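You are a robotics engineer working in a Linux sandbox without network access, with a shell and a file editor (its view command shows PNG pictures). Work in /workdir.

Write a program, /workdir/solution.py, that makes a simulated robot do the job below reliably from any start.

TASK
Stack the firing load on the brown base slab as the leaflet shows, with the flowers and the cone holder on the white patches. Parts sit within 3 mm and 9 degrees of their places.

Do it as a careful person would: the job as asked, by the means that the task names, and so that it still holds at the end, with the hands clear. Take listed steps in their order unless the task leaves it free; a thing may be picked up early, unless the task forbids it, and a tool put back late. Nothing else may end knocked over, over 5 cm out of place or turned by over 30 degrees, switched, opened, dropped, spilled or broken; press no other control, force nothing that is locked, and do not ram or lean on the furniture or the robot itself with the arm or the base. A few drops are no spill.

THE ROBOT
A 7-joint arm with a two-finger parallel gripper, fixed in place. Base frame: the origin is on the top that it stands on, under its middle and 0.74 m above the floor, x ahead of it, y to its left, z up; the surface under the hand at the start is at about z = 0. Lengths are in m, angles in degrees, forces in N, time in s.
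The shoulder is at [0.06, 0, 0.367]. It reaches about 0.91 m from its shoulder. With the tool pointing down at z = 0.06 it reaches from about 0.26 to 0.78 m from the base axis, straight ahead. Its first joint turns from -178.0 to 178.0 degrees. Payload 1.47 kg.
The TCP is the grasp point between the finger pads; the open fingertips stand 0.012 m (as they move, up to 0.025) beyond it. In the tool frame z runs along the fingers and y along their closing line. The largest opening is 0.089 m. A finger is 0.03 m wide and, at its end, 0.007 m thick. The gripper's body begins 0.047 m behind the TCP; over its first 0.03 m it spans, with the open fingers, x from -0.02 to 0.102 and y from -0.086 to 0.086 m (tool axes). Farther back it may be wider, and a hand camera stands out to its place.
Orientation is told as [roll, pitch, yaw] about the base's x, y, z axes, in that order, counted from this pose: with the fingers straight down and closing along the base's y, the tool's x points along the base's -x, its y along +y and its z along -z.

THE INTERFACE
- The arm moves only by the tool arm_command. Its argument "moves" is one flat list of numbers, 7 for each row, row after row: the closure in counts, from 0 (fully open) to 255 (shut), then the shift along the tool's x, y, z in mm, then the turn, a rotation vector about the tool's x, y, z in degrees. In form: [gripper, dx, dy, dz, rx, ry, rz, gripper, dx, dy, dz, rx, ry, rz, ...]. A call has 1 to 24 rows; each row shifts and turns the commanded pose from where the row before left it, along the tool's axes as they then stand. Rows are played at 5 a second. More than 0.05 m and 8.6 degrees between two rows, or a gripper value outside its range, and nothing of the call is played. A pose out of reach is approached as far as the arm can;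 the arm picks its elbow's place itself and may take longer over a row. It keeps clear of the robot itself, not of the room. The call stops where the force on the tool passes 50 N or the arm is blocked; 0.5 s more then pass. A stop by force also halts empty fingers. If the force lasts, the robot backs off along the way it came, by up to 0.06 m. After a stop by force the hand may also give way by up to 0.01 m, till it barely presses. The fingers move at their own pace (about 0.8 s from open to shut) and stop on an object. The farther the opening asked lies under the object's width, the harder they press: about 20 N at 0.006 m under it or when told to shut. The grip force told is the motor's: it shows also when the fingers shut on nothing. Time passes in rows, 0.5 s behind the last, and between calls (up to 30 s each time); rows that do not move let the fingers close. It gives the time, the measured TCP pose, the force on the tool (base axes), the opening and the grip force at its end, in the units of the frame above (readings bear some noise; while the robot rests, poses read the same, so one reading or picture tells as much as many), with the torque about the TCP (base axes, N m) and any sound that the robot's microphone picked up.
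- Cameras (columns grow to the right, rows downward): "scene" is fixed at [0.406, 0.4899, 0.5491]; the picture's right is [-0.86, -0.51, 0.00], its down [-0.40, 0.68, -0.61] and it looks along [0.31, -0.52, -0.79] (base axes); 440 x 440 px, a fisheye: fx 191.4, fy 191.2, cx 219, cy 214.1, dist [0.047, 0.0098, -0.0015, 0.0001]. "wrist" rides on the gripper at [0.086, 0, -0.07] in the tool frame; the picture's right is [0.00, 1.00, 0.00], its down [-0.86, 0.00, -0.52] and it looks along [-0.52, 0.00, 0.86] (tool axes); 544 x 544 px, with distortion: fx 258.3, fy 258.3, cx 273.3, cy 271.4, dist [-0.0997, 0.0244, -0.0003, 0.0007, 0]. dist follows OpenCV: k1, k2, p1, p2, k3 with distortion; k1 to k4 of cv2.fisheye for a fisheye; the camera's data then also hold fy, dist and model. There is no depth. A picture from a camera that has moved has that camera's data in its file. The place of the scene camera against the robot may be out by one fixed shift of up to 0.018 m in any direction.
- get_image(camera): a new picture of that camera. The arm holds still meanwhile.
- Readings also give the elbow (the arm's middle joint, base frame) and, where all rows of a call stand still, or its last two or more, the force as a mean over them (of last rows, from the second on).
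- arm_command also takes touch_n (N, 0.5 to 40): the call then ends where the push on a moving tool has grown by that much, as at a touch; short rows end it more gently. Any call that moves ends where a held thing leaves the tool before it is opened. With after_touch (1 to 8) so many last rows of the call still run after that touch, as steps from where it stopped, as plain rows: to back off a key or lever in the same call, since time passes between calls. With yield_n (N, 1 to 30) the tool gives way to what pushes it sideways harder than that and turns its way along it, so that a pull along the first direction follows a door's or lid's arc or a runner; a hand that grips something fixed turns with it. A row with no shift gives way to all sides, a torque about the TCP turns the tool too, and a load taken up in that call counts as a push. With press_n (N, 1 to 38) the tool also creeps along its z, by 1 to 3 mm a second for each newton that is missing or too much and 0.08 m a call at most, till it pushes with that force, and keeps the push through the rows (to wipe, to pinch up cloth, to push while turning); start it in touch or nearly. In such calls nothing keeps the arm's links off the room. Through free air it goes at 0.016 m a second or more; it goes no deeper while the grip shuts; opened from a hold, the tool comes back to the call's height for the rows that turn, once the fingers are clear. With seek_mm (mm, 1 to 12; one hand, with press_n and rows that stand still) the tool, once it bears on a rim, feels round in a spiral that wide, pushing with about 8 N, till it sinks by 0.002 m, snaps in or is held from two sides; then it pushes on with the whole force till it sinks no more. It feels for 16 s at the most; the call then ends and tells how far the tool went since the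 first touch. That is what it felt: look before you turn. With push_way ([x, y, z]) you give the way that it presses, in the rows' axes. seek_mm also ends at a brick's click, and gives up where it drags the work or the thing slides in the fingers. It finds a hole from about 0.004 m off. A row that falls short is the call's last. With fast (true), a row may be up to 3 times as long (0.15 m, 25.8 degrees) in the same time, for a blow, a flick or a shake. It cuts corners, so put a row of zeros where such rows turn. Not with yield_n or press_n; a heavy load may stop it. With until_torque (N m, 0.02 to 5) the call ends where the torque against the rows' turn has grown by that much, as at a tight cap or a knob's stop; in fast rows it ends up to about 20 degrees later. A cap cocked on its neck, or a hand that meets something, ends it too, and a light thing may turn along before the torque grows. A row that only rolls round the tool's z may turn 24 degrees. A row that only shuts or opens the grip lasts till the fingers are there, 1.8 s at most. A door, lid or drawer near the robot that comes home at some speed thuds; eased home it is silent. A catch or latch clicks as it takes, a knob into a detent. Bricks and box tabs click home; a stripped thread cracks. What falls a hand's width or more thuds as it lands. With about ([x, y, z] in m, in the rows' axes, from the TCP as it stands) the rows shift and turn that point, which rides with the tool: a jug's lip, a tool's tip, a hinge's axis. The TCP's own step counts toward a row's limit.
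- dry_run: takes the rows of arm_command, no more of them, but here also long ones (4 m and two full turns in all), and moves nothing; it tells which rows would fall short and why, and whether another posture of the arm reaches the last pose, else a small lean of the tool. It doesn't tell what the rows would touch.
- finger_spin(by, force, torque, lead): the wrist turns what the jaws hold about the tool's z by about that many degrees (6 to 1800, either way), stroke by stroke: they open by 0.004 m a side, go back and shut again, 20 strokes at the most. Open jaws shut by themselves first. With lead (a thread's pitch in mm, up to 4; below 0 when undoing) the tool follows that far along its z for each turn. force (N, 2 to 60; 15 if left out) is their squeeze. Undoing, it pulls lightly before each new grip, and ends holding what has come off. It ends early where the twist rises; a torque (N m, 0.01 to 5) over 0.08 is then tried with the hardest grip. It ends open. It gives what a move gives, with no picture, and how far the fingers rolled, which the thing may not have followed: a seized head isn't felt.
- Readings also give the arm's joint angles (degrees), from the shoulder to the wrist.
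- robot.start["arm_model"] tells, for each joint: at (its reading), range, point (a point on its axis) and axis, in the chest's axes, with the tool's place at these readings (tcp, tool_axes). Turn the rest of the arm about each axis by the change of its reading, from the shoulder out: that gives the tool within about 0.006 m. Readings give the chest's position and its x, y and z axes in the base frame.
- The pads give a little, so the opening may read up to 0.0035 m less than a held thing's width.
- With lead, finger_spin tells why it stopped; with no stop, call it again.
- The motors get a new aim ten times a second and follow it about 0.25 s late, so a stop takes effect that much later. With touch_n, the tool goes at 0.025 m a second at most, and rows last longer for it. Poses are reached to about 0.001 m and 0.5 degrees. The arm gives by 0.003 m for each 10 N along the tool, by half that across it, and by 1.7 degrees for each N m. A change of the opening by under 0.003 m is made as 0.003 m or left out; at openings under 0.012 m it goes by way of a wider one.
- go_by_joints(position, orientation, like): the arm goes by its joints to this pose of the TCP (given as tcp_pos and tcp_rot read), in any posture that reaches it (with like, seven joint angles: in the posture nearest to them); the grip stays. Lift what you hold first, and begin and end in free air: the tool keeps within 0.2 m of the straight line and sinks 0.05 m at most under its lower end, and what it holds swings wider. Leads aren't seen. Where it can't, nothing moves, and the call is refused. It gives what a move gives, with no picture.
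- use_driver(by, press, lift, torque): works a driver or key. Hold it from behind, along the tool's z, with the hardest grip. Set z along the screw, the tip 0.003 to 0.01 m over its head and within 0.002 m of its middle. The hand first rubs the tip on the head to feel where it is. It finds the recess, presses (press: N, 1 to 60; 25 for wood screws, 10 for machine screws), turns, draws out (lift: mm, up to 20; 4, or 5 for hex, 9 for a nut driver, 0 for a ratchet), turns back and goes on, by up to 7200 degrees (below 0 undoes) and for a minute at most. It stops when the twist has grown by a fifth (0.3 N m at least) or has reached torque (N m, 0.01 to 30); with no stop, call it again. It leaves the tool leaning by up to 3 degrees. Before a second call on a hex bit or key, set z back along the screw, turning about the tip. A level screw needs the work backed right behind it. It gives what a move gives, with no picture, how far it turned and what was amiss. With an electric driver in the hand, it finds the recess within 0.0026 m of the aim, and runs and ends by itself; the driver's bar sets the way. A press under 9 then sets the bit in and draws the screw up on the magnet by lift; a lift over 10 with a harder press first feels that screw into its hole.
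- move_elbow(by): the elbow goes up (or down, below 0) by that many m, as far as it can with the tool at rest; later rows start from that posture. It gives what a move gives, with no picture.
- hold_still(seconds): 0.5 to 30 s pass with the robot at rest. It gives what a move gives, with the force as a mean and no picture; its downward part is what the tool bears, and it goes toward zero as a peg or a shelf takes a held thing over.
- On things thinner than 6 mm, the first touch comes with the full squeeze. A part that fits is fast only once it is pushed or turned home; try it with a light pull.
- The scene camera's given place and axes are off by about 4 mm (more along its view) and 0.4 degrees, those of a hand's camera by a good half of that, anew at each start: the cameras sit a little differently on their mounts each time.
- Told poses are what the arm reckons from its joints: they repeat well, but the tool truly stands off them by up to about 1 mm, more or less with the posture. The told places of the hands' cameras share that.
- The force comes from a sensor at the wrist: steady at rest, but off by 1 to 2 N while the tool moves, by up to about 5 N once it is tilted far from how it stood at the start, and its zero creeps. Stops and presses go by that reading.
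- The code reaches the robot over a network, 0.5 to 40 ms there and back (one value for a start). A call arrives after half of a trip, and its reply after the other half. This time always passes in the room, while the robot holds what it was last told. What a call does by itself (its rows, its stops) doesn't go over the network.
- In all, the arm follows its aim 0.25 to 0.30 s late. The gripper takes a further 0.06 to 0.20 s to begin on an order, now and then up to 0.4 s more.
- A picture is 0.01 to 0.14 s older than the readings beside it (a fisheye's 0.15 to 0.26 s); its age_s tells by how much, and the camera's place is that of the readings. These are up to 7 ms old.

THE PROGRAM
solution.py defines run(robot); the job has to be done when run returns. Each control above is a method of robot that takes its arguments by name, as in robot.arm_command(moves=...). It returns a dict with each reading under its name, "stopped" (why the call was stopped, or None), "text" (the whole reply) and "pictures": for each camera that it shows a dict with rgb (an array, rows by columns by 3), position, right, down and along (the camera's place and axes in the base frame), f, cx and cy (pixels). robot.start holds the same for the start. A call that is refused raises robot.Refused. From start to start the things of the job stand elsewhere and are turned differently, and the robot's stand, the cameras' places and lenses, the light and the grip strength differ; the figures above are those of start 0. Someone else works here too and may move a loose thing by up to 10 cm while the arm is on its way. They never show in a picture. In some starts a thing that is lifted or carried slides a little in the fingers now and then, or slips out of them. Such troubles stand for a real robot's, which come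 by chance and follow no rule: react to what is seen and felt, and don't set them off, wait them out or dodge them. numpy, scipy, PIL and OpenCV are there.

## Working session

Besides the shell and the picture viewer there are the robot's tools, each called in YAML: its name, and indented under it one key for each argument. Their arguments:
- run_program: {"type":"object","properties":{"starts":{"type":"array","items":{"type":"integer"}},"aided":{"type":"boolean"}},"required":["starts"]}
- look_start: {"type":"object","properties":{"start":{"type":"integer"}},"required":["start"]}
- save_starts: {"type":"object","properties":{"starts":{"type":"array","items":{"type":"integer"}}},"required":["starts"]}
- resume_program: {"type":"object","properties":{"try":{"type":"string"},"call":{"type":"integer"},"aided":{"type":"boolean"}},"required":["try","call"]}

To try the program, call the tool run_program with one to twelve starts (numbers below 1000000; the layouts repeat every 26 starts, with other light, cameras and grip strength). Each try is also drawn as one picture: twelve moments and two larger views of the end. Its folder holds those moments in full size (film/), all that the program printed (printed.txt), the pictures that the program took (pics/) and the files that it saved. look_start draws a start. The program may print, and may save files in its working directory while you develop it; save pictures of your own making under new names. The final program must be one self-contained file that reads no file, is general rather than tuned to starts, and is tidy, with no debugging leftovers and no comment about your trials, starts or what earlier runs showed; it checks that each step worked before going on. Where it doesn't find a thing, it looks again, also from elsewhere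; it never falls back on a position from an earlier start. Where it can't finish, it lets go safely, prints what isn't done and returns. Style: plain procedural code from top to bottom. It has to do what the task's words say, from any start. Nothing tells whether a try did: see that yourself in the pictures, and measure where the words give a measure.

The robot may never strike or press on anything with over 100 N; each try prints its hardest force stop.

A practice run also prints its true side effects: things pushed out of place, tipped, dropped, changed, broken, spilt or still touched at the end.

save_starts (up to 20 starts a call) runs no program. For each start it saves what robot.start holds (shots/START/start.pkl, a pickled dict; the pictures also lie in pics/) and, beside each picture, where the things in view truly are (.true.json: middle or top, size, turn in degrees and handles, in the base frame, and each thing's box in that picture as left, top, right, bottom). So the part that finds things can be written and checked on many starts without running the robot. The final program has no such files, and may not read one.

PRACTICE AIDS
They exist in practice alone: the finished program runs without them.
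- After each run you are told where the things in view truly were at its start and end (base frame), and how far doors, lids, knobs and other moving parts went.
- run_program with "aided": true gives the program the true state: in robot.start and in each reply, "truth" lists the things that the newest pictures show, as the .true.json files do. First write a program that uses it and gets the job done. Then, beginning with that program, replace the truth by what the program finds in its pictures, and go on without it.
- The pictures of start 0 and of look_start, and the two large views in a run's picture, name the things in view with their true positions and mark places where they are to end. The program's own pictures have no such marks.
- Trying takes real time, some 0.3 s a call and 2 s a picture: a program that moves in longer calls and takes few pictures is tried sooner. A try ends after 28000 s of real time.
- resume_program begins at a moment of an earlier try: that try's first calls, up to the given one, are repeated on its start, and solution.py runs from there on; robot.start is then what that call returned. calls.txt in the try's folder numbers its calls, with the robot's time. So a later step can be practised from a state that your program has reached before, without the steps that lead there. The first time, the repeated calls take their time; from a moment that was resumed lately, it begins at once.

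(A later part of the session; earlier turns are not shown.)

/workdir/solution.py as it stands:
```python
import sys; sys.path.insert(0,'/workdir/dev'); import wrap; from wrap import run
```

```bash
cd /workdir && sed -n 800,1130p dev/main.py
```

```text
def glide(job, goal, step=45, **options):
    """Move the tool straight toward a pose; tells whether something stopped it."""
    change = np.linalg.inv(job['aim']) @ goal
    shift, twist = change[:3, 3], Rotation.from_matrix(change[:3, :3]).as_rotvec(degrees=True)
    count = int(max(np.linalg.norm(shift) / step, np.linalg.norm(twist) / 8)) + 1
    rows = np.array([[job['grip'], *shift @ nudge(np.r_[0, 0, 0, twist * row / count])[:3, :3] / count, *twist / count]
                     for row in range(count)])
    for first in range(0, count, 24):
        note(job, job['robot'].arm_command(moves=rows[first:first + 24].ravel().tolist(), **options), goal)
        if job['stopped']:
            return True
    if distance(job['tool'], goal) > 1.5:  # a stretched arm lags
        note(job, job['robot'].hold_still(seconds=1), goal)
    return False


def reach_for(job, goal, **options):
    stopped = glide(job, goal, **options)
    if not stopped and distance(job['tool'], goal) > 2:
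        stopped = glide(job, goal, **options)
    require(not stopped and distance(job['tool'], goal) < 5, 'the hand did not get where it was sent')


def swing(job, goal, joints, halvings=2):
    """Go by the joints to a pose in a posture; a way that the arm refuses is taken in halves."""
    orientation = Rotation.from_matrix(goal[:3, :3] @ DOWN).as_euler('xyz', degrees=True)
    try:
        note(job, job['robot'].go_by_joints(position=(goal[:3, 3] / 1000).tolist(), orientation=orientation.tolist(),
                                            like=joints.tolist()), goal)
    except job['robot'].Refused:
        require(halvings, 'the arm finds no way')
        halfway = (job['joints'] + joints) / 2
        swing(job, chain(halfway[None])[0][0], halfway, halvings - 1)
        swing(job, goal, joints, halvings - 1)
    require(not job['stopped'], 'the arm was stopped on its way')


def riding_points(job):
    """Points on the fingers and around what they hold, in the tool's frame."""
    fingers = finger_points(job['width'], job['width'])
    if not job['held']:
        return fingers
    corners = corners_of(job['held']['kind'])
    return np.r_[fingers, carry(np.linalg.inv(job['held']['grasp']), shell(corners.min(0), corners.max(0), 25))]


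def travel(job, goal):
    """Go up as far as needed, across by the joints, and down to a pose."""
    if abs((job['aim'] - goal) * (100, 100, 100, 1)).max() < 15:
        return reach_for(job, goal)
    riding = riding_points(job)
    heights = np.maximum(widened(height_map(apart_from(job, job['held'])), 24), 90) + 24
    lifts = np.maximum(np.arange(100, 520, 20)[:, None] - (job['tool'][2, 3], goal[2, 3]), 0)
    starts, ends = frame(lifts[:, :1] * (0, 0, 1)) @ job['aim'], frame(lifts[:, 1:] * (0, 0, 1)) @ goal
    for start, end, first, start_reached, last, end_reached in zip(starts, ends, *postures(starts, job['joints']),
                                                                   *postures(ends)):
        way = np.linspace(first, last, 50)
        swept = np.concatenate([arm_points(way), hand_points(chain(way)[0], riding)], 1)
        if start_reached and end_reached and is_clear(heights, swept).all():
            break
    else:
        raise RuntimeError('there is no clear way for the arm')
    if distance(start, job['aim']) > 1:
        reach_for(job, start)
    swing(job, end, last)
    if distance(end, goal) > 1:
        reach_for(job, goal)


# ------------------------------------------------------------------ looking

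def snap(job):
    """A picture from the wrist camera, once the arm has come to rest."""
    note(job, job['robot'].hold_still(seconds=0.5), job['aim'])
    if job['held']:
        update(job, job['held'], job['tool'] @ np.linalg.inv(job['held']['grasp']))
    fingers = carry(job['tool'], finger_points(job['width'], job['width']))
    view = make_view(job['robot'].get_image(camera='wrist')['pictures']['wrist'], job['mount'], np.split(fingers, 2))
    return develop(view, job['mat'], job['grey']) if job['grey'] is not None else view


def facing(thing):
    """The yaw at which the wrist is in the middle of its range over a thing."""
    return bearing(thing['pose'][:3, 3] - LINKS[0]) + 180


def look_from(job, poses, prices):
    """A picture from the cheapest of these tool poses that is safe."""
    cost = prices + 3 * awkwardness(poses, apart_from(job, job['held']), riding_points(job) + (0, 0, 20))
    require(np.isfinite(cost.min()), 'there is no place to look from')
    travel(job, poses[cost.argmin()])
    return snap(job)


def look_at(job, point, stand_off, yaw, pitch):
    """A picture of a point, with the hand as near to this yaw and pitch as it can safely be and still see it."""
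    turns = grid(np.arange(-180, 180, 15), np.arange(-50, 45, 9))
    rotations = attitude(yaw + turns[:, 0], turns[:, 1])
    poses = frame(point - rotations @ (CAMERA + stand_off * turn('y', -14)[:, 2]), rotations)
    sights = point + (carry(poses, [CAMERA]) - point) * np.linspace(0.1, 1, 40)[:, None]
    screens = widened(height_map([thing for thing in job['things'] if thing['kind'] in ('board', 'leaflet')]), 16)
    return look_from(job, poses, abs(turns[:, 0]) / 3 + abs(turns[:, 1] - pitch) + 40 * ~is_clear(screens, sights))


def look_past_board(job, point, azimuth):
    """A picture of a point past a long side of the held board, which stays level, from about this azimuth."""
    yaws, sides = grid(np.arange(0, 360, 15), [-1, 1]).T
    rotations = turn('z', yaws) @ job['aim'][:3, :3]
    sights = (rotations @ ((-155, 0, 255) + np.outer(sides, (0, 267, 0)))[..., None])[..., 0]
    poses = frame(point - sights - rotations @ CAMERA, rotations)
    return look_from(job, poses, abs(wrapped(bearing(-sights) - azimuth)) / 2)


def find_fixtures(job, views, recent):
    """Find the mat in the views and the leaflet in the most recent ones; tells whether both are there."""
    mat = find_mat(views)
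    if mat is None:
        return False
    grey = mat_grey(views, mat)
    fixtures = find_leaflet([develop(view, mat, grey) for view in views][-recent:], mat)
    if fixtures:
        fixtures[0] = fit(fixtures[0], views, reaches=(15, 8, 4, 2))
        job.update(things=job['things'][:1] + fixtures, mat=fixtures[0]['pose'], grey=grey)
    return bool(fixtures)


def find_workplace(job):
    """Look all round from high over the hand's first spot, or from beside it; then make sure from over the mat."""
    job['things'], views = [dict(kind='robot', pose=np.eye(4))], []
    reach_for(job, raised(job['aim'], 400 - job['aim'][2, 3]))
    for azimuth in bearing(1000 * np.array(job['robot'].start['tcp_pos']) - LINKS[0]) + np.array([0, 15, -15]):
        for turned in (45, 135, 225, 315):
            travel(job, frame(turn('z', azimuth) @ (430, 0, 430) + (60, 0, 0), attitude(azimuth + turned, 0)))
            views.append(snap(job))
        if find_fixtures(job, views, len(views)):
            points = carry(job['mat'], [(150, 150, 12), (-150, 150, 12)])
            views += [look_at(job, point, 450, heading(job['mat']) + 90, 0) for point in points]
            if find_fixtures(job, views, len(points)) and job['things'][-1]['support'] > 0.3:
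                return
    raise RuntimeError('the mat and the leaflet are not to be seen')


def measure_mount(job, far_views):
    """Turn the camera round over the slab, at two heights, to learn how it sits on the hand."""
    slabs = [slab for view in far_views for slab in find_things(['slab'], [view], job['mat'], job['things'])]
    if not slabs:
        return
    slab, views = max(slabs, key=lambda slab: slab['support'] * slab['in_sight']), []
    x, y, _ = slab['pose'][:3, 3]
    for turned, height in ((-135, 150), (-45, 95), (45, 150), (135, 95)):
        travel(job, frame((x, y, height), attitude(facing(slab) + turned, 0)))
        views.append(snap(job))
    mount = calibrate(slab, [expectant(view, []) for view in views + far_views])
    seen = fit(slab, [corrected(view, mount) for view in views])
    require(seen['support'] > 0.5, 'the slab is not where it was seen')
    for fixture in job['things'][1:]:
        fixture['pose'] = fit(fixture, [corrected(view, mount) for view in far_views], reaches=(15, 8, 4, 2))['pose']
    job.update(mount=mount, mat=job['things'][1]['pose'])


def rests_on(thing, base):
    return 'base' in thing and (thing['base'] is base or rests_on(thing['base'], base))


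def apart_from(job, thing):
    return [other for other in job['things'] if other is not thing and not rests_on(other, thing)]


def update(job, thing, pose):
    """Give a thing a new pose, and let what stands on it follow."""
    change = pose @ np.linalg.inv(thing['pose'])
    for other in job['things']:
        if other is thing or rests_on(other, thing):
            other['pose'] = change @ other['pose']


def is_loose(thing):
    return thing['kind'] in LOAD and 'base' not in thing


def refit(job, thing, views):
    """A resting thing as these views show it past the others; round ones keep their yaw."""
    spin = 0 if is_round(thing) else 2
    views = [expectant(view, [other for other in job['things'] if other is not thing]) for view in views]
    return fit(thing, views, play=(4, 4, 0, 0, 0, spin), reaches=(6, 4, 2.5, 1.5, 1))


def confirm(job, thing, views):
    """Bring a thing's pose up to date from the views; tells whether it is there, or else hidden."""
    seen = refit(job, thing, views)
    if seen['support'] > 0.4 and seen['firm'] > 10:
        update(job, thing, seen['pose'])
    return seen['support'] > 0.4 or seen['in_sight'] < 8


def survey(job):
    """Find all that is not yet stacked; look from more places while something is missing, and anew after a setback."""
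    tours = ([(-250, 0), (-50, -70), (80, 80), (220, -90), (420, -30), (310, 150)],
             [(480, 120), (250, 240), (480, -140), (150, -120), (-100, 120), (-400, -60)])
    stacked = [thing for thing in job['things'] if 'base' in thing]
    known = [thing for thing in job['things'] if not is_loose(thing) and thing['kind'] != 'slab'
             or any(rests_on(other, thing) for other in stacked)]
    wanted = ['slab'] + LOAD
    for thing in known:
        if thing['kind'] in wanted:
            wanted.remove(thing['kind'])
    views = []
    for side, tour in zip((90, 0), tours):
        yaw = heading(job['mat']) + side + 25 * job['setbacks']
        views += [look_at(job, point, 370, yaw, -14) for point in carry(job['mat'], [(*spot, 12) for spot in tour])]
        if not job['mount'].any():
            job['things'] = list(known)
            measure_mount(job, views)
        found = find_things(wanted, [corrected(view, job['mount']) for view in views], job['mat'], known)
        job['things'] = known + found
        if len(found) == len(wanted):
            return


def study(job, thing):
    """Look at a thing closely from three sides to see how it rests."""
    stand_off, pitch = (260, 5) if thing['kind'] == 'board' else (190, 22)
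    views = [look_at(job, middle(thing), stand_off, facing(thing) + turned, pitch) for turned in (-110, 0, 110)]
    found = find_things([thing['kind']], views, job['mat'], apart_from(job, thing))
    require(found, f"the {thing['kind']} is not where it was seen")
    lean, views = 8 * (tilt(found[0]['pose']) > 0.01), [expectant(view, apart_from(job, thing)) for view in views]
    thing.update(fit(found[0], views, play=(4, 4, lean / 4, lean, lean, 5), reaches=(4, 2, 1)), studied=True)
    sunk_by = height_at(ground_map(apart_from(job, thing)), middle(thing)) - lowest(thing)
    thing['pose'] = raised(thing['pose'], np.clip(sunk_by, 0, 4))


# ------------------------------------------------------------------ planning a transfer

# Per kind or family, standing upright:
#   opening, width  the fingers' opening for the approach, and the least width in the grip
#   lows            the heights that the lowest finger corner may have, each with its price
#   band            the heights between which the pads hold
#   seat, leeway    how deep it goes into its seat, and how far off its place it may be left
#   give            how far it may shift and turn in the fingers, where that has to be measured
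GRIPS = {
    'flower': dict(opening=62, width=38, lows={2.5: 0, 11.5: 14}, band=(17, 27), seat=0, leeway=1.2,
                   give=(3, 3, 0, 0, 0, 0)),
    'holder': dict(opening=36, width=26, lows={2.5: 0}, band=(2, 14), seat=0, leeway=1.2),
    'cone': dict(opening=26, width=14, lows={14.5: 0}, band=(14, 26), seat=SOCKET_DEPTH, leeway=3,
                 give=(1, 0, 0, 0, 0, 0)),
    'tall prop': dict(opening=38, width=25, lows={43: 0}, band=(43, 70), seat=9, leeway=3),
    'short prop': dict(opening=38, width=25, lows={25: 0}, band=(25, 52), seat=9, leeway=3),
    'board': dict(opening=35, width=24, lows={-4: 0, 1: 100}, band=(0, 9), seat=18, leeway=3,
                  give=(1, 0.5, 3, 0, 4, 1)),
}
BOARD_BAR = -2.75
PITCHES = np.arange(-66, 49, 6)


def grip_of(thing):
    return GRIPS.get(thing['kind']) or GRIPS[family(thing['kind'])]


def fingers_for(thing):
    return finger_points(grip_of(thing)['opening'], grip_of(thing)['width'])


def pinch(rotations, width, centre, band, low):
    """Tool poses with the lowest finger corner at low, and the pads' part within band of a point centred on it."""
    pad = carry(frame(rotation=rotations), grid(np.arange(-15, 16), [0], fingertip(width) - np.arange(37)))
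    heights = low - pad[..., 2].min(-1)
    touching = (abs(pad[..., 2] + heights[..., None] - centre[2]) < band)[..., None] + 1e-9
    places = centre - (pad * touching).sum(-2) / touching.sum(-2)
    places[..., 2] = heights
    return frame(places, rotations)


def grasp_poses(thing):
    """Tool poses that grip a thing across its axis, by variant, yaw and pitch, and each variant's price."""
    grip, pose = grip_of(thing), thing['pose']
    centre = np.array([0, BOARD_BAR * (thing['kind'] == 'board'), np.mean(grip['band'])])
    if not upright(thing):
        rotations = attitude(bearing(pose[:3, 2]) + np.array([[0], [180]]), PITCHES)
        return np.array([pinch(rotations, grip['width'], at, 4, max(lowest(thing), at[2] - grip['width'] / 2) + 1.5)
                         for at in carry(pose, [centre, (0, 0, 10)])]), [0, 25]
    yaws = np.arange(0, 360, 15 if is_round(thing) else 180)[:, None]
    variants = grid(list(grip['lows']), (0, -4, 4, -8, 8) if thing['kind'] == 'board' else [0])
    poses = np.array([pinch(attitude(skew + yaws, PITCHES), grip['width'], centre, np.ptp(grip['band']) / 2, low)
                      for low, skew in variants])
    if family(thing['kind']) == 'cone':  # between a flat side and the edge opposite, which is twice as far out
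        poses[..., :3, 3] += poses[..., :3, 1] * (2.33 * np.cos(np.radians(yaws)))[..., None]
    return pose @ poses, [grip['lows'][low] + 3 * abs(skew) for low, skew in variants]


def lean_cost(poses):
    return (180 - tilt(poses)) / 3


def grasp_options(job, thing):
    """The tool's poses in a thing's frame in which it can be picked up, and their costs."""
    poses, prices = grasp_poses(thing)
    cost = awkwardness(poses, apart_from(job, thing), fingers_for(thing)) + lean_cost(poses)
    cost += np.reshape(prices, (-1, 1, 1))
    for failed in job['failed']:
        cost += 40 * np.exp(-np.linalg.norm(((poses - failed) * (100, 100, 100, 1))[..., :3, :], axis=(-2, -1)) / 30)
    usable = np.isfinite(cost)
    if is_round(thing):
        usable &= (cost == cost.min((0, 1))) & (cost < cost.min() + 40)
    return np.linalg.inv(thing['pose']) @ poses[usable], cost[usable]


def best_transfer(job, thing, options, targets, prices=0):
    """The cheapest of the grasps and target poses as (cost, grasp, target)."""
    grasps, cost = options
    if not len(grasps):
        return np.inf, None, None
    poses = targets @ grasps[:, None]
    cost = cost[:, None] + prices + lean_cost(poses) + awkwardness(poses, apart_from(job, thing), fingers_for(thing))
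    grasp, target = np.unravel_index(cost.argmin(), cost.shape)
    return cost.min(), grasps[grasp], targets[target]


def free_spots(job, thing):
    """The roomiest few spots on the mat within easy reach; for a board, the vacant rails."""
    if thing['kind'] == 'board':
        spots = carry(job['mat'], RAILS)
        return spots[height_at(height_map(apart_from(job, thing)), spots) == 12]
    room = cv2.distanceTransform((height_map(apart_from(job, thing)) == 12).astype(np.uint8), cv2.DIST_L2, 5) * CELL
    spots = carry(job['mat'], grid(np.arange(-400, 401, 10), np.arange(-150, 151, 10), [12]))
    merit = np.minimum(height_at(room, spots), 80) - abs(np.hypot(*(spots - LINKS[0])[:, :2].T) - 480) / 10
    merit[height_at(room, spots) < np.abs(corners_of(thing['kind'])[:, :2]).max() + 15] = -np.inf
    chosen = []
    while len(chosen) < 5 and np.isfinite(merit.max()):
        chosen.append(spots[merit.argmax()])
```

```bash
cd /workdir && sed -n 1130,1460p dev/main.py
```

```text
        chosen.append(spots[merit.argmax()])
        merit[np.linalg.norm(spots - chosen[-1], axis=1) < 60] = -np.inf
    return np.array(chosen).reshape(-1, 3)


def in_the_way(job, thing, targets):
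    """The loose neighbour that makes a thing hard to move and is easier to pick up itself, if any."""
    def effort(without):
        rest = dict(job, things=[other for other in job['things'] if not any(other is gone for gone in without)])
        options = grasp_options(rest, thing)
        return min(best_transfer(rest, thing, options, targets)[:1] if upright(thing) else options[1], default=np.inf)

    near = [other for other in apart_from(job, thing) if is_loose(other) and other['kind'] != 'board'
            and distance(other['pose'], thing['pose']) < 220]
    now = min(effort([]), 1000)
    if now < 50 or effort(near) > now - 25:
        return None
    # Whose absence helps most counts first, then who hinders most when all the others are gone.
    merits = [-min(effort([other]), now) + min(effort([rest for rest in near if rest is not other]), now) / 2
              - grasp_options(job, other)[1].min(initial=5000) for other in near]
    return near[np.argmax(merits)]


def plan_set_down(job, thing, options):
    """A grasp and a pose on the mat: upright if it can be, else lying so that it can be stood up next."""
    spots = free_spots(job, thing)
    require(len(spots), f"there is no free spot for the {thing['kind']}")
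    yaws = heading(job['mat']) + np.arange(0, 360, 180 if thing['kind'] == 'board' else 30)
    turns = frame(spots[:, None], turn('z', yaws)).reshape(-1, 4, 4)
    cost, grasp, target = best_transfer(job, thing, options, turns)
    if cost < 120 or upright(thing):
        require(np.isfinite(cost), f"the {thing['kind']} cannot be set down")
        return grasp, target
    way = turn('z', bearing(thing['pose'][:3, 2]))
    head_up = way @ turn('y', min(90 - tilt(thing['pose']), 0)) @ way.T
    lying = turns @ resting(thing['kind'], head_up @ thing['pose'][:3, :3])
    head_first = np.array([grasp_poses(dict(thing, pose=pose))[0][0, 0, 2] for pose in lying])
    prices = awkwardness(head_first, apart_from(job, thing), fingers_for(thing))
    cost, grasp, target = best_transfer(job, thing, options, lying, prices)
    require(np.isfinite(cost), f"the {thing['kind']} cannot be picked up")
    return grasp, target


# ------------------------------------------------------------------ picking and placing

def pick(job, thing, grasp):
    grip = grip_of(thing)
    job['failed'].append(thing['pose'] @ grasp)
    set_opening(job, grip['opening'])
    travel(job, raised(thing['pose'] @ grasp, 65))
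    require(confirm(job, thing, [snap(job)]), f"the {thing['kind']} is not where it was seen")
    goal = thing['pose'] @ grasp
    reach_for(job, raised(goal, 60))
    if glide(job, goal, step=6, touch_n=5):
        glide(job, raised(job['aim'], 1.5))
    require(distance(job['tool'], goal) < 7, f"the fingers did not get round the {thing['kind']}")
    shortfall = np.linalg.inv(goal) @ job['tool'][:, 3]
    if thing['kind'] == 'board':  # gripped askew, it turns to lie flat on the pads
        grasp = frame(rotation=turn('z', -wrapped(2 * heading(grasp)) / 2)) @ grasp
    set_opening(job, 0)
    require(grip['width'] - 5 < job['width'] < grip['opening'] - 6, f"the fingers missed the {thing['kind']}")
    job['failed'].pop()
    thing.update(grasp=grasp @ frame(shortfall[:3] * (1, 0, 1)), width=job['width'], sunk=0)
    job['held'] = thing
    reach_for(job, raised(job['aim'], 30) if upright(thing) else job['aim'] @ frame((0, 0, -30)), step=15)


def measure_grasp(job, view):
    """Find how the held thing sits in the fingers now; a board may even have slid down and tipped."""
    thing = job['held']
    if 'give' not in grip_of(thing):
        return
    pivot = frame(carry(job['tool'], [(0, 0, 12)])[0], turn('z', heading(job['tool'])))
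    held = np.linalg.inv(pivot) @ thing['pose']
    slips = grid(np.arange(0, 25, 4), (0, -7, 7)) if thing['kind'] == 'board' else [(0, 0)]
    fits = [fit(dict(thing, pose=pivot @ frame((0, 0, -slide), turn('y', tip)) @ held), [expectant(view, [])],
                grip_of(thing)['give'], pivot, reaches=(3, 2, 1)) for slide, tip in slips]
    seen = max(fits, key=lambda seen: seen['support'] + 0.12 * (seen is fits[0]))
    if seen['support'] > 0.3 and seen['firm'] > 10:
        thing['grasp'] = np.linalg.inv(seen['pose']) @ job['tool']
        update(job, thing, seen['pose'])


def lower(job, goal, force):
    """Feel down toward a pose and past it; gives how far above it the hand was stopped."""
    require(glide(job, raised(goal, -28), step=3, touch_n=force), f"the {job['held']['kind']} found nothing to rest on")
    return job['tool'][2, 3] - goal[2, 3]


def seat(job, goal, depth):
    """Put the held thing down, depth into its seat; where it lands high, try a little to each side.

    The second try is on the rim on purpose, since a thing that has slid in the fingers lands high everywhere.
    """
    force, rim = 8 if job['held']['kind'] == 'board' else 4, depth
    give = OUTWARD_GIVE * force * turn('z', bearing(goal[:3, 3] - LINKS[0]))[:, 0]
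    sides = np.r_[[(0, 0, 0), (5, 0, 0), (0, 0, 0)], ring(1.5, 0, corners=4)[[2, 0, 1, 3]], ring(3, 0, corners=8)]
    for side in sides @ turn('z', heading(goal) + 90).T:
        aim = frame(side - give) @ goal
        reach_for(job, raised(aim, job['aim'][2, 3] - goal[2, 3]))
        gap = lower(job, aim, force)
        if rim - depth + 2.5 < gap < rim - 1:
            gap = lower(job, aim, force + 4)
        if gap < rim - 0.4 * depth or not depth:
            return
        rim = max(rim, gap)
        reach_for(job, raised(job['aim'], depth + 2), step=10)
    raise RuntimeError(f"the {job['held']['kind']} did not go into its seat")


def release(job, pose):
    """Leave the held thing in this pose and draw the hand up."""
    thing, job['held'] = job['held'], None
    update(job, thing, pose)
    set_opening(job, grip_of(thing)['opening'])
    reach_for(job, raised(job['aim'], 50), step=15)


def set_down(job, target):
    """Put the held thing on the mat."""
    thing = job['held']
    travel(job, raised(target @ thing['grasp'], 35))
    measure_grasp(job, snap(job))
    goal = target @ thing['grasp']
    if not postures(np.array([goal, raised(goal, 50)]), job['joints'])[1].all():  # it has tipped in the fingers
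        goal = frame(goal[:3, 3], job['aim'][:3, :3])
    seat(job, goal, 0)
    release(job, target)
    thing['studied'] = False


def let_go(job):
    """Free the hand and raise it: what it holds goes on the mat, or else straight down till it touches."""
    thing = job['held']
    try:
        if thing:
            set_down(job, plan_set_down(job, thing, (thing['grasp'][None], np.zeros(1)))[1])
    except (RuntimeError, job['robot'].Refused):
        if job['held']:
            job['held'] = None
            glide(job, raised(job['aim'], -job['aim'][2, 3]), step=5, touch_n=6)
    if job['grip'] == 255:
        set_opening(job, job['width'] + 14)
    glide(job, raised(job['aim'], max(280 - job['aim'][2, 3], 0)), step=25)


# ------------------------------------------------------------------ the job

# The leaflet's steps: what goes where on which base.
STEPS = ([('rose', 'slab', (55, 28, 18)), ('holder', 'slab', (0, -42, 18))]
         + [(f'{colour} cone', 'holder', (*socket, 4)) for colour, socket in zip(('green', 'white', 'blue'), SOCKETS)]
         + [('tall prop', 'slab', (*pin, 18)) for pin in PINS]
         + [('board', 'slab', (0, 0, 88)), ('dahlia', 'board', (-54, 18, 9)), ('peony', 'board', (54, 18, 9))]
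         + [('short prop', 'board', (*pin, 9)) for pin in PINS]
         + [('board', 'board', (0, 0, 61))])
CHECKED_BEFORE = [step for before, step in zip(STEPS, STEPS[1:])
                  if family(step[0]) in ('holder', 'prop', 'board') and step[0] != before[0]]


def base_of(job, step):
    bases = [thing for thing in job['things'] if thing['kind'] == step[1] and not is_loose(thing)]
    require(bases, f'no {step[1]} is to be seen')
    return bases[0]


def steps_left(job):
    return [step for step in STEPS if not any('base' in thing and thing['step'] == step for thing in job['things'])]


def ideal_pose(thing):
    return ideal_pose(thing['base']) @ frame(thing['step'][2]) if 'base' in thing else thing['pose']


def place_on(base, step):
    """A step's place on its base, drawn toward its ideal place as far as a seat's play allows."""
    place = base['pose'] @ frame(step[2])
    error = (ideal_pose(base) @ frame(step[2]) - place)[:3, 3]
    return frame(error * 0.7 / max(np.linalg.norm(error), 0.7)) @ place


def misplacement(thing):
    """How far a stacked thing is off its place on its base, counting its twist where that matters."""
    error = np.linalg.inv(thing['base']['pose'] @ frame(thing['step'][2])) @ thing['pose']
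    twist = 0 if is_round(thing) else abs(wrapped(heading(error)))
    return np.linalg.norm(error[:3, 3]) + twist / 3


def props_on(job, base):
    return [thing for thing in job['things'] if family(thing['kind']) == 'prop' and thing.get('base') is base]


def sits_well(job, thing, views):
    """Whether a stacked thing is in its place; the leeway grows with each try, and once props hem it in."""
    if family(thing['kind']) == 'prop' and not could_be_there(thing, views):
        return False
    leeway = grip_of(thing)['leeway'] + 0.2 * job['tries'].count(thing['step'])
    if props_on(job, thing['base']):
        leeway = max(leeway, 2.7)
    return confirm(job, thing, views) and misplacement(thing) < leeway


def check_level(job, newest=None):
    """Look over the top level of the stack from two sides; what doesn't sit well counts as loose again."""
    boards = [thing for thing in job['things'] if thing['kind'] == 'board' and not is_loose(thing)]
    base = max(boards or [base_of(job, STEPS[0])], key=lambda thing: thing['pose'][2, 3])
    views = [look_at(job, middle(base), 250, facing(base) + turned, 5) for turned in (-80, 80)]
    confirm(job, base, views)
    level = [thing for thing in job['things'] if rests_on(thing, base) or thing is newest]
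    for thing in sorted(level, key=lambda thing: thing['pose'][2, 3]):
        if not sits_well(job, thing, views):
            del thing['base']


def check_props(job, base):
    """With the board already in the hand, see that the props still stand to bear it; in doubt, from two sides."""
    point, props = raised(base['pose'], 70)[:3, 3], props_on(job, base)
    views = [look_past_board(job, point, heading(job['mat']) + 180)]
    if any(refit(job, prop, views)['support'] < 0.38 for prop in props):
        views.append(look_past_board(job, point, heading(job['mat'])))
        require(all(could_be_there(prop, views) for prop in props), 'a prop no longer stands')


def put_in_place(job, thing, base, step, spin):
    """Carry the held thing to its place, seat it, and see whether it sits well."""
    depth = grip_of(thing)['seat']
    if thing['kind'] == 'board':
        check_props(job, base)
    travel(job, raised(place_on(base, step) @ spin @ thing['grasp'], depth + 30))
    view = snap(job)
    measure_grasp(job, view)
    require(thing['kind'] == 'board' or confirm(job, base, [view]), f"the {base['kind']} is not where it was seen")
    seat(job, place_on(base, step) @ spin @ thing['grasp'], depth)
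    release(job, place_on(base, step) @ spin)
    thing.update(base=base, step=step, sunk=SOCKET_DEPTH * (base['kind'] == 'holder'))
    job['tries'].append(step)
    views = [snap(job)]
    if not (thing['kind'] == 'board' or confirm(job, base, views)) or not sits_well(job, thing, views):
        check_level(job, thing)


def urgency(job, thing, cost):
    """What the growing stack would make harder to pick up goes first; else what costs least."""
    fixed, grown = [other for other in job['things'] if not is_loose(other)], [base_of(job, STEPS[0])]
    for kind, base, place in STEPS[:-1]:
        below = next(other for other in grown if other['kind'] == base)
        grown.append(dict(kind=kind, pose=below['pose'] @ frame(place)))
    now = grasp_options(dict(job, things=fixed), thing)[1].min(initial=1000)
    later = grasp_options(dict(job, things=fixed + grown), thing)[1].min(initial=1000 + 2 * now)
    return later - now - min(cost, 1000) / 100


def is_astray(job, thing):
    """Whether a thing is a loose board that does not lie on its rails."""
    offsets = abs(carry(np.linalg.inv(job['mat']), [thing['pose'][:3, 3]]) - RAILS)
    return thing['kind'] == 'board' and is_loose(thing) and not (offsets < (25, 25, 4)).all(1).any()


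def put_aside(job, thing):
    grasp, target = plan_set_down(job, thing, grasp_options(job, thing))
    pick(job, thing, grasp)
    set_down(job, target)


def advance(job, step):
    """Bring a thing of the step's kind to its place, or first make it easier to pick up."""
    base = base_of(job, step)
    strays = [thing for thing in job['things'] if is_astray(job, thing)]
    if strays and (step[0] != 'board' or distance(strays[0]['pose'], base['pose']) < 190):  # it may cover something
        study(job, strays[0])
        put_aside(job, strays[0])
        return take_stock(job)
    loose = [thing for thing in job['things'] if thing['kind'] == step[0] and is_loose(thing)]
    require(loose, f'no {step[0]} is to be seen')
    loose = strays[:1] or [thing for thing in loose if thing.get('step') == step] or loose
    spins = frame(rotation=turn('z', np.arange(0, 360, 15 if family(step[0]) in ROUND else 360)))
    targets = place_on(base, step) @ spins
    plans = [(thing, *best_transfer(job, thing, grasp_options(job, thing), targets))
             for thing in loose if upright(thing)]
    if len(plans) > 1:
        plans.sort(key=lambda plan: urgency(job, *plan[:2]), reverse=True)
    thing, cost, grasp, target = plans[0] if plans else (loose[0], np.inf, None, None)
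    neighbour = in_the_way(job, thing, targets)
    if neighbour:
        thing, cost = neighbour, np.inf
    if not thing.get('studied') and (thing['kind'] in FLOWERS or not upright(thing) or is_astray(job, thing)):
        study(job, thing)
    elif np.isfinite(cost):
        pick(job, thing, grasp)
        put_in_place(job, thing, base, step, np.linalg.inv(targets[0]) @ target)
    else:
        put_aside(job, thing)


def take_stock(job):
    """Find out where everything is, at the start and after a setback."""
    if not job['mount'].any():
        find_workplace(job)
    survey(job)
    require(job['mount'].any(), 'no slab is to be seen')
    left = steps_left(job)
    if left != STEPS:
        check_level(job)
    if left != steps_left(job):
        survey(job)


def stack(job):
    """Work through the steps; each level is checked before props hem it in and before a board covers it."""
    for _ in range(3 * len(STEPS)):
        if steps_left(job) and steps_left(job)[0] in CHECKED_BEFORE:
            check_level(job)
        if not steps_left(job):
            return
        advance(job, steps_left(job)[0])


def run(robot):
    job = dict(robot=robot, held=None, grip=0, grey=None, mount=np.zeros(6), things=[], failed=[], tries=[], setbacks=0)
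    note(job, robot.start, np.eye(4))
    while job['setbacks'] < 16:
        try:
            take_stock(job)
            stack(job)
            break
        except (RuntimeError, robot.Refused) as trouble:
            print('Setback:', trouble)
            job['setbacks'] += 1
            let_go(job)
    let_go(job)
    for kind, base, _ in steps_left(job):
        print(f'Not done: the {kind} is not in its place on the {base}.')
```

```bash
cd /workdir && cp dev/main.py solution.py && cp dev/main.py dev/main_v043.py && python -c "import solution" && grep -n "truth\|open(" solution.py; ls
```

```text
dev
pics
runs
shots
solution.py
start0
```

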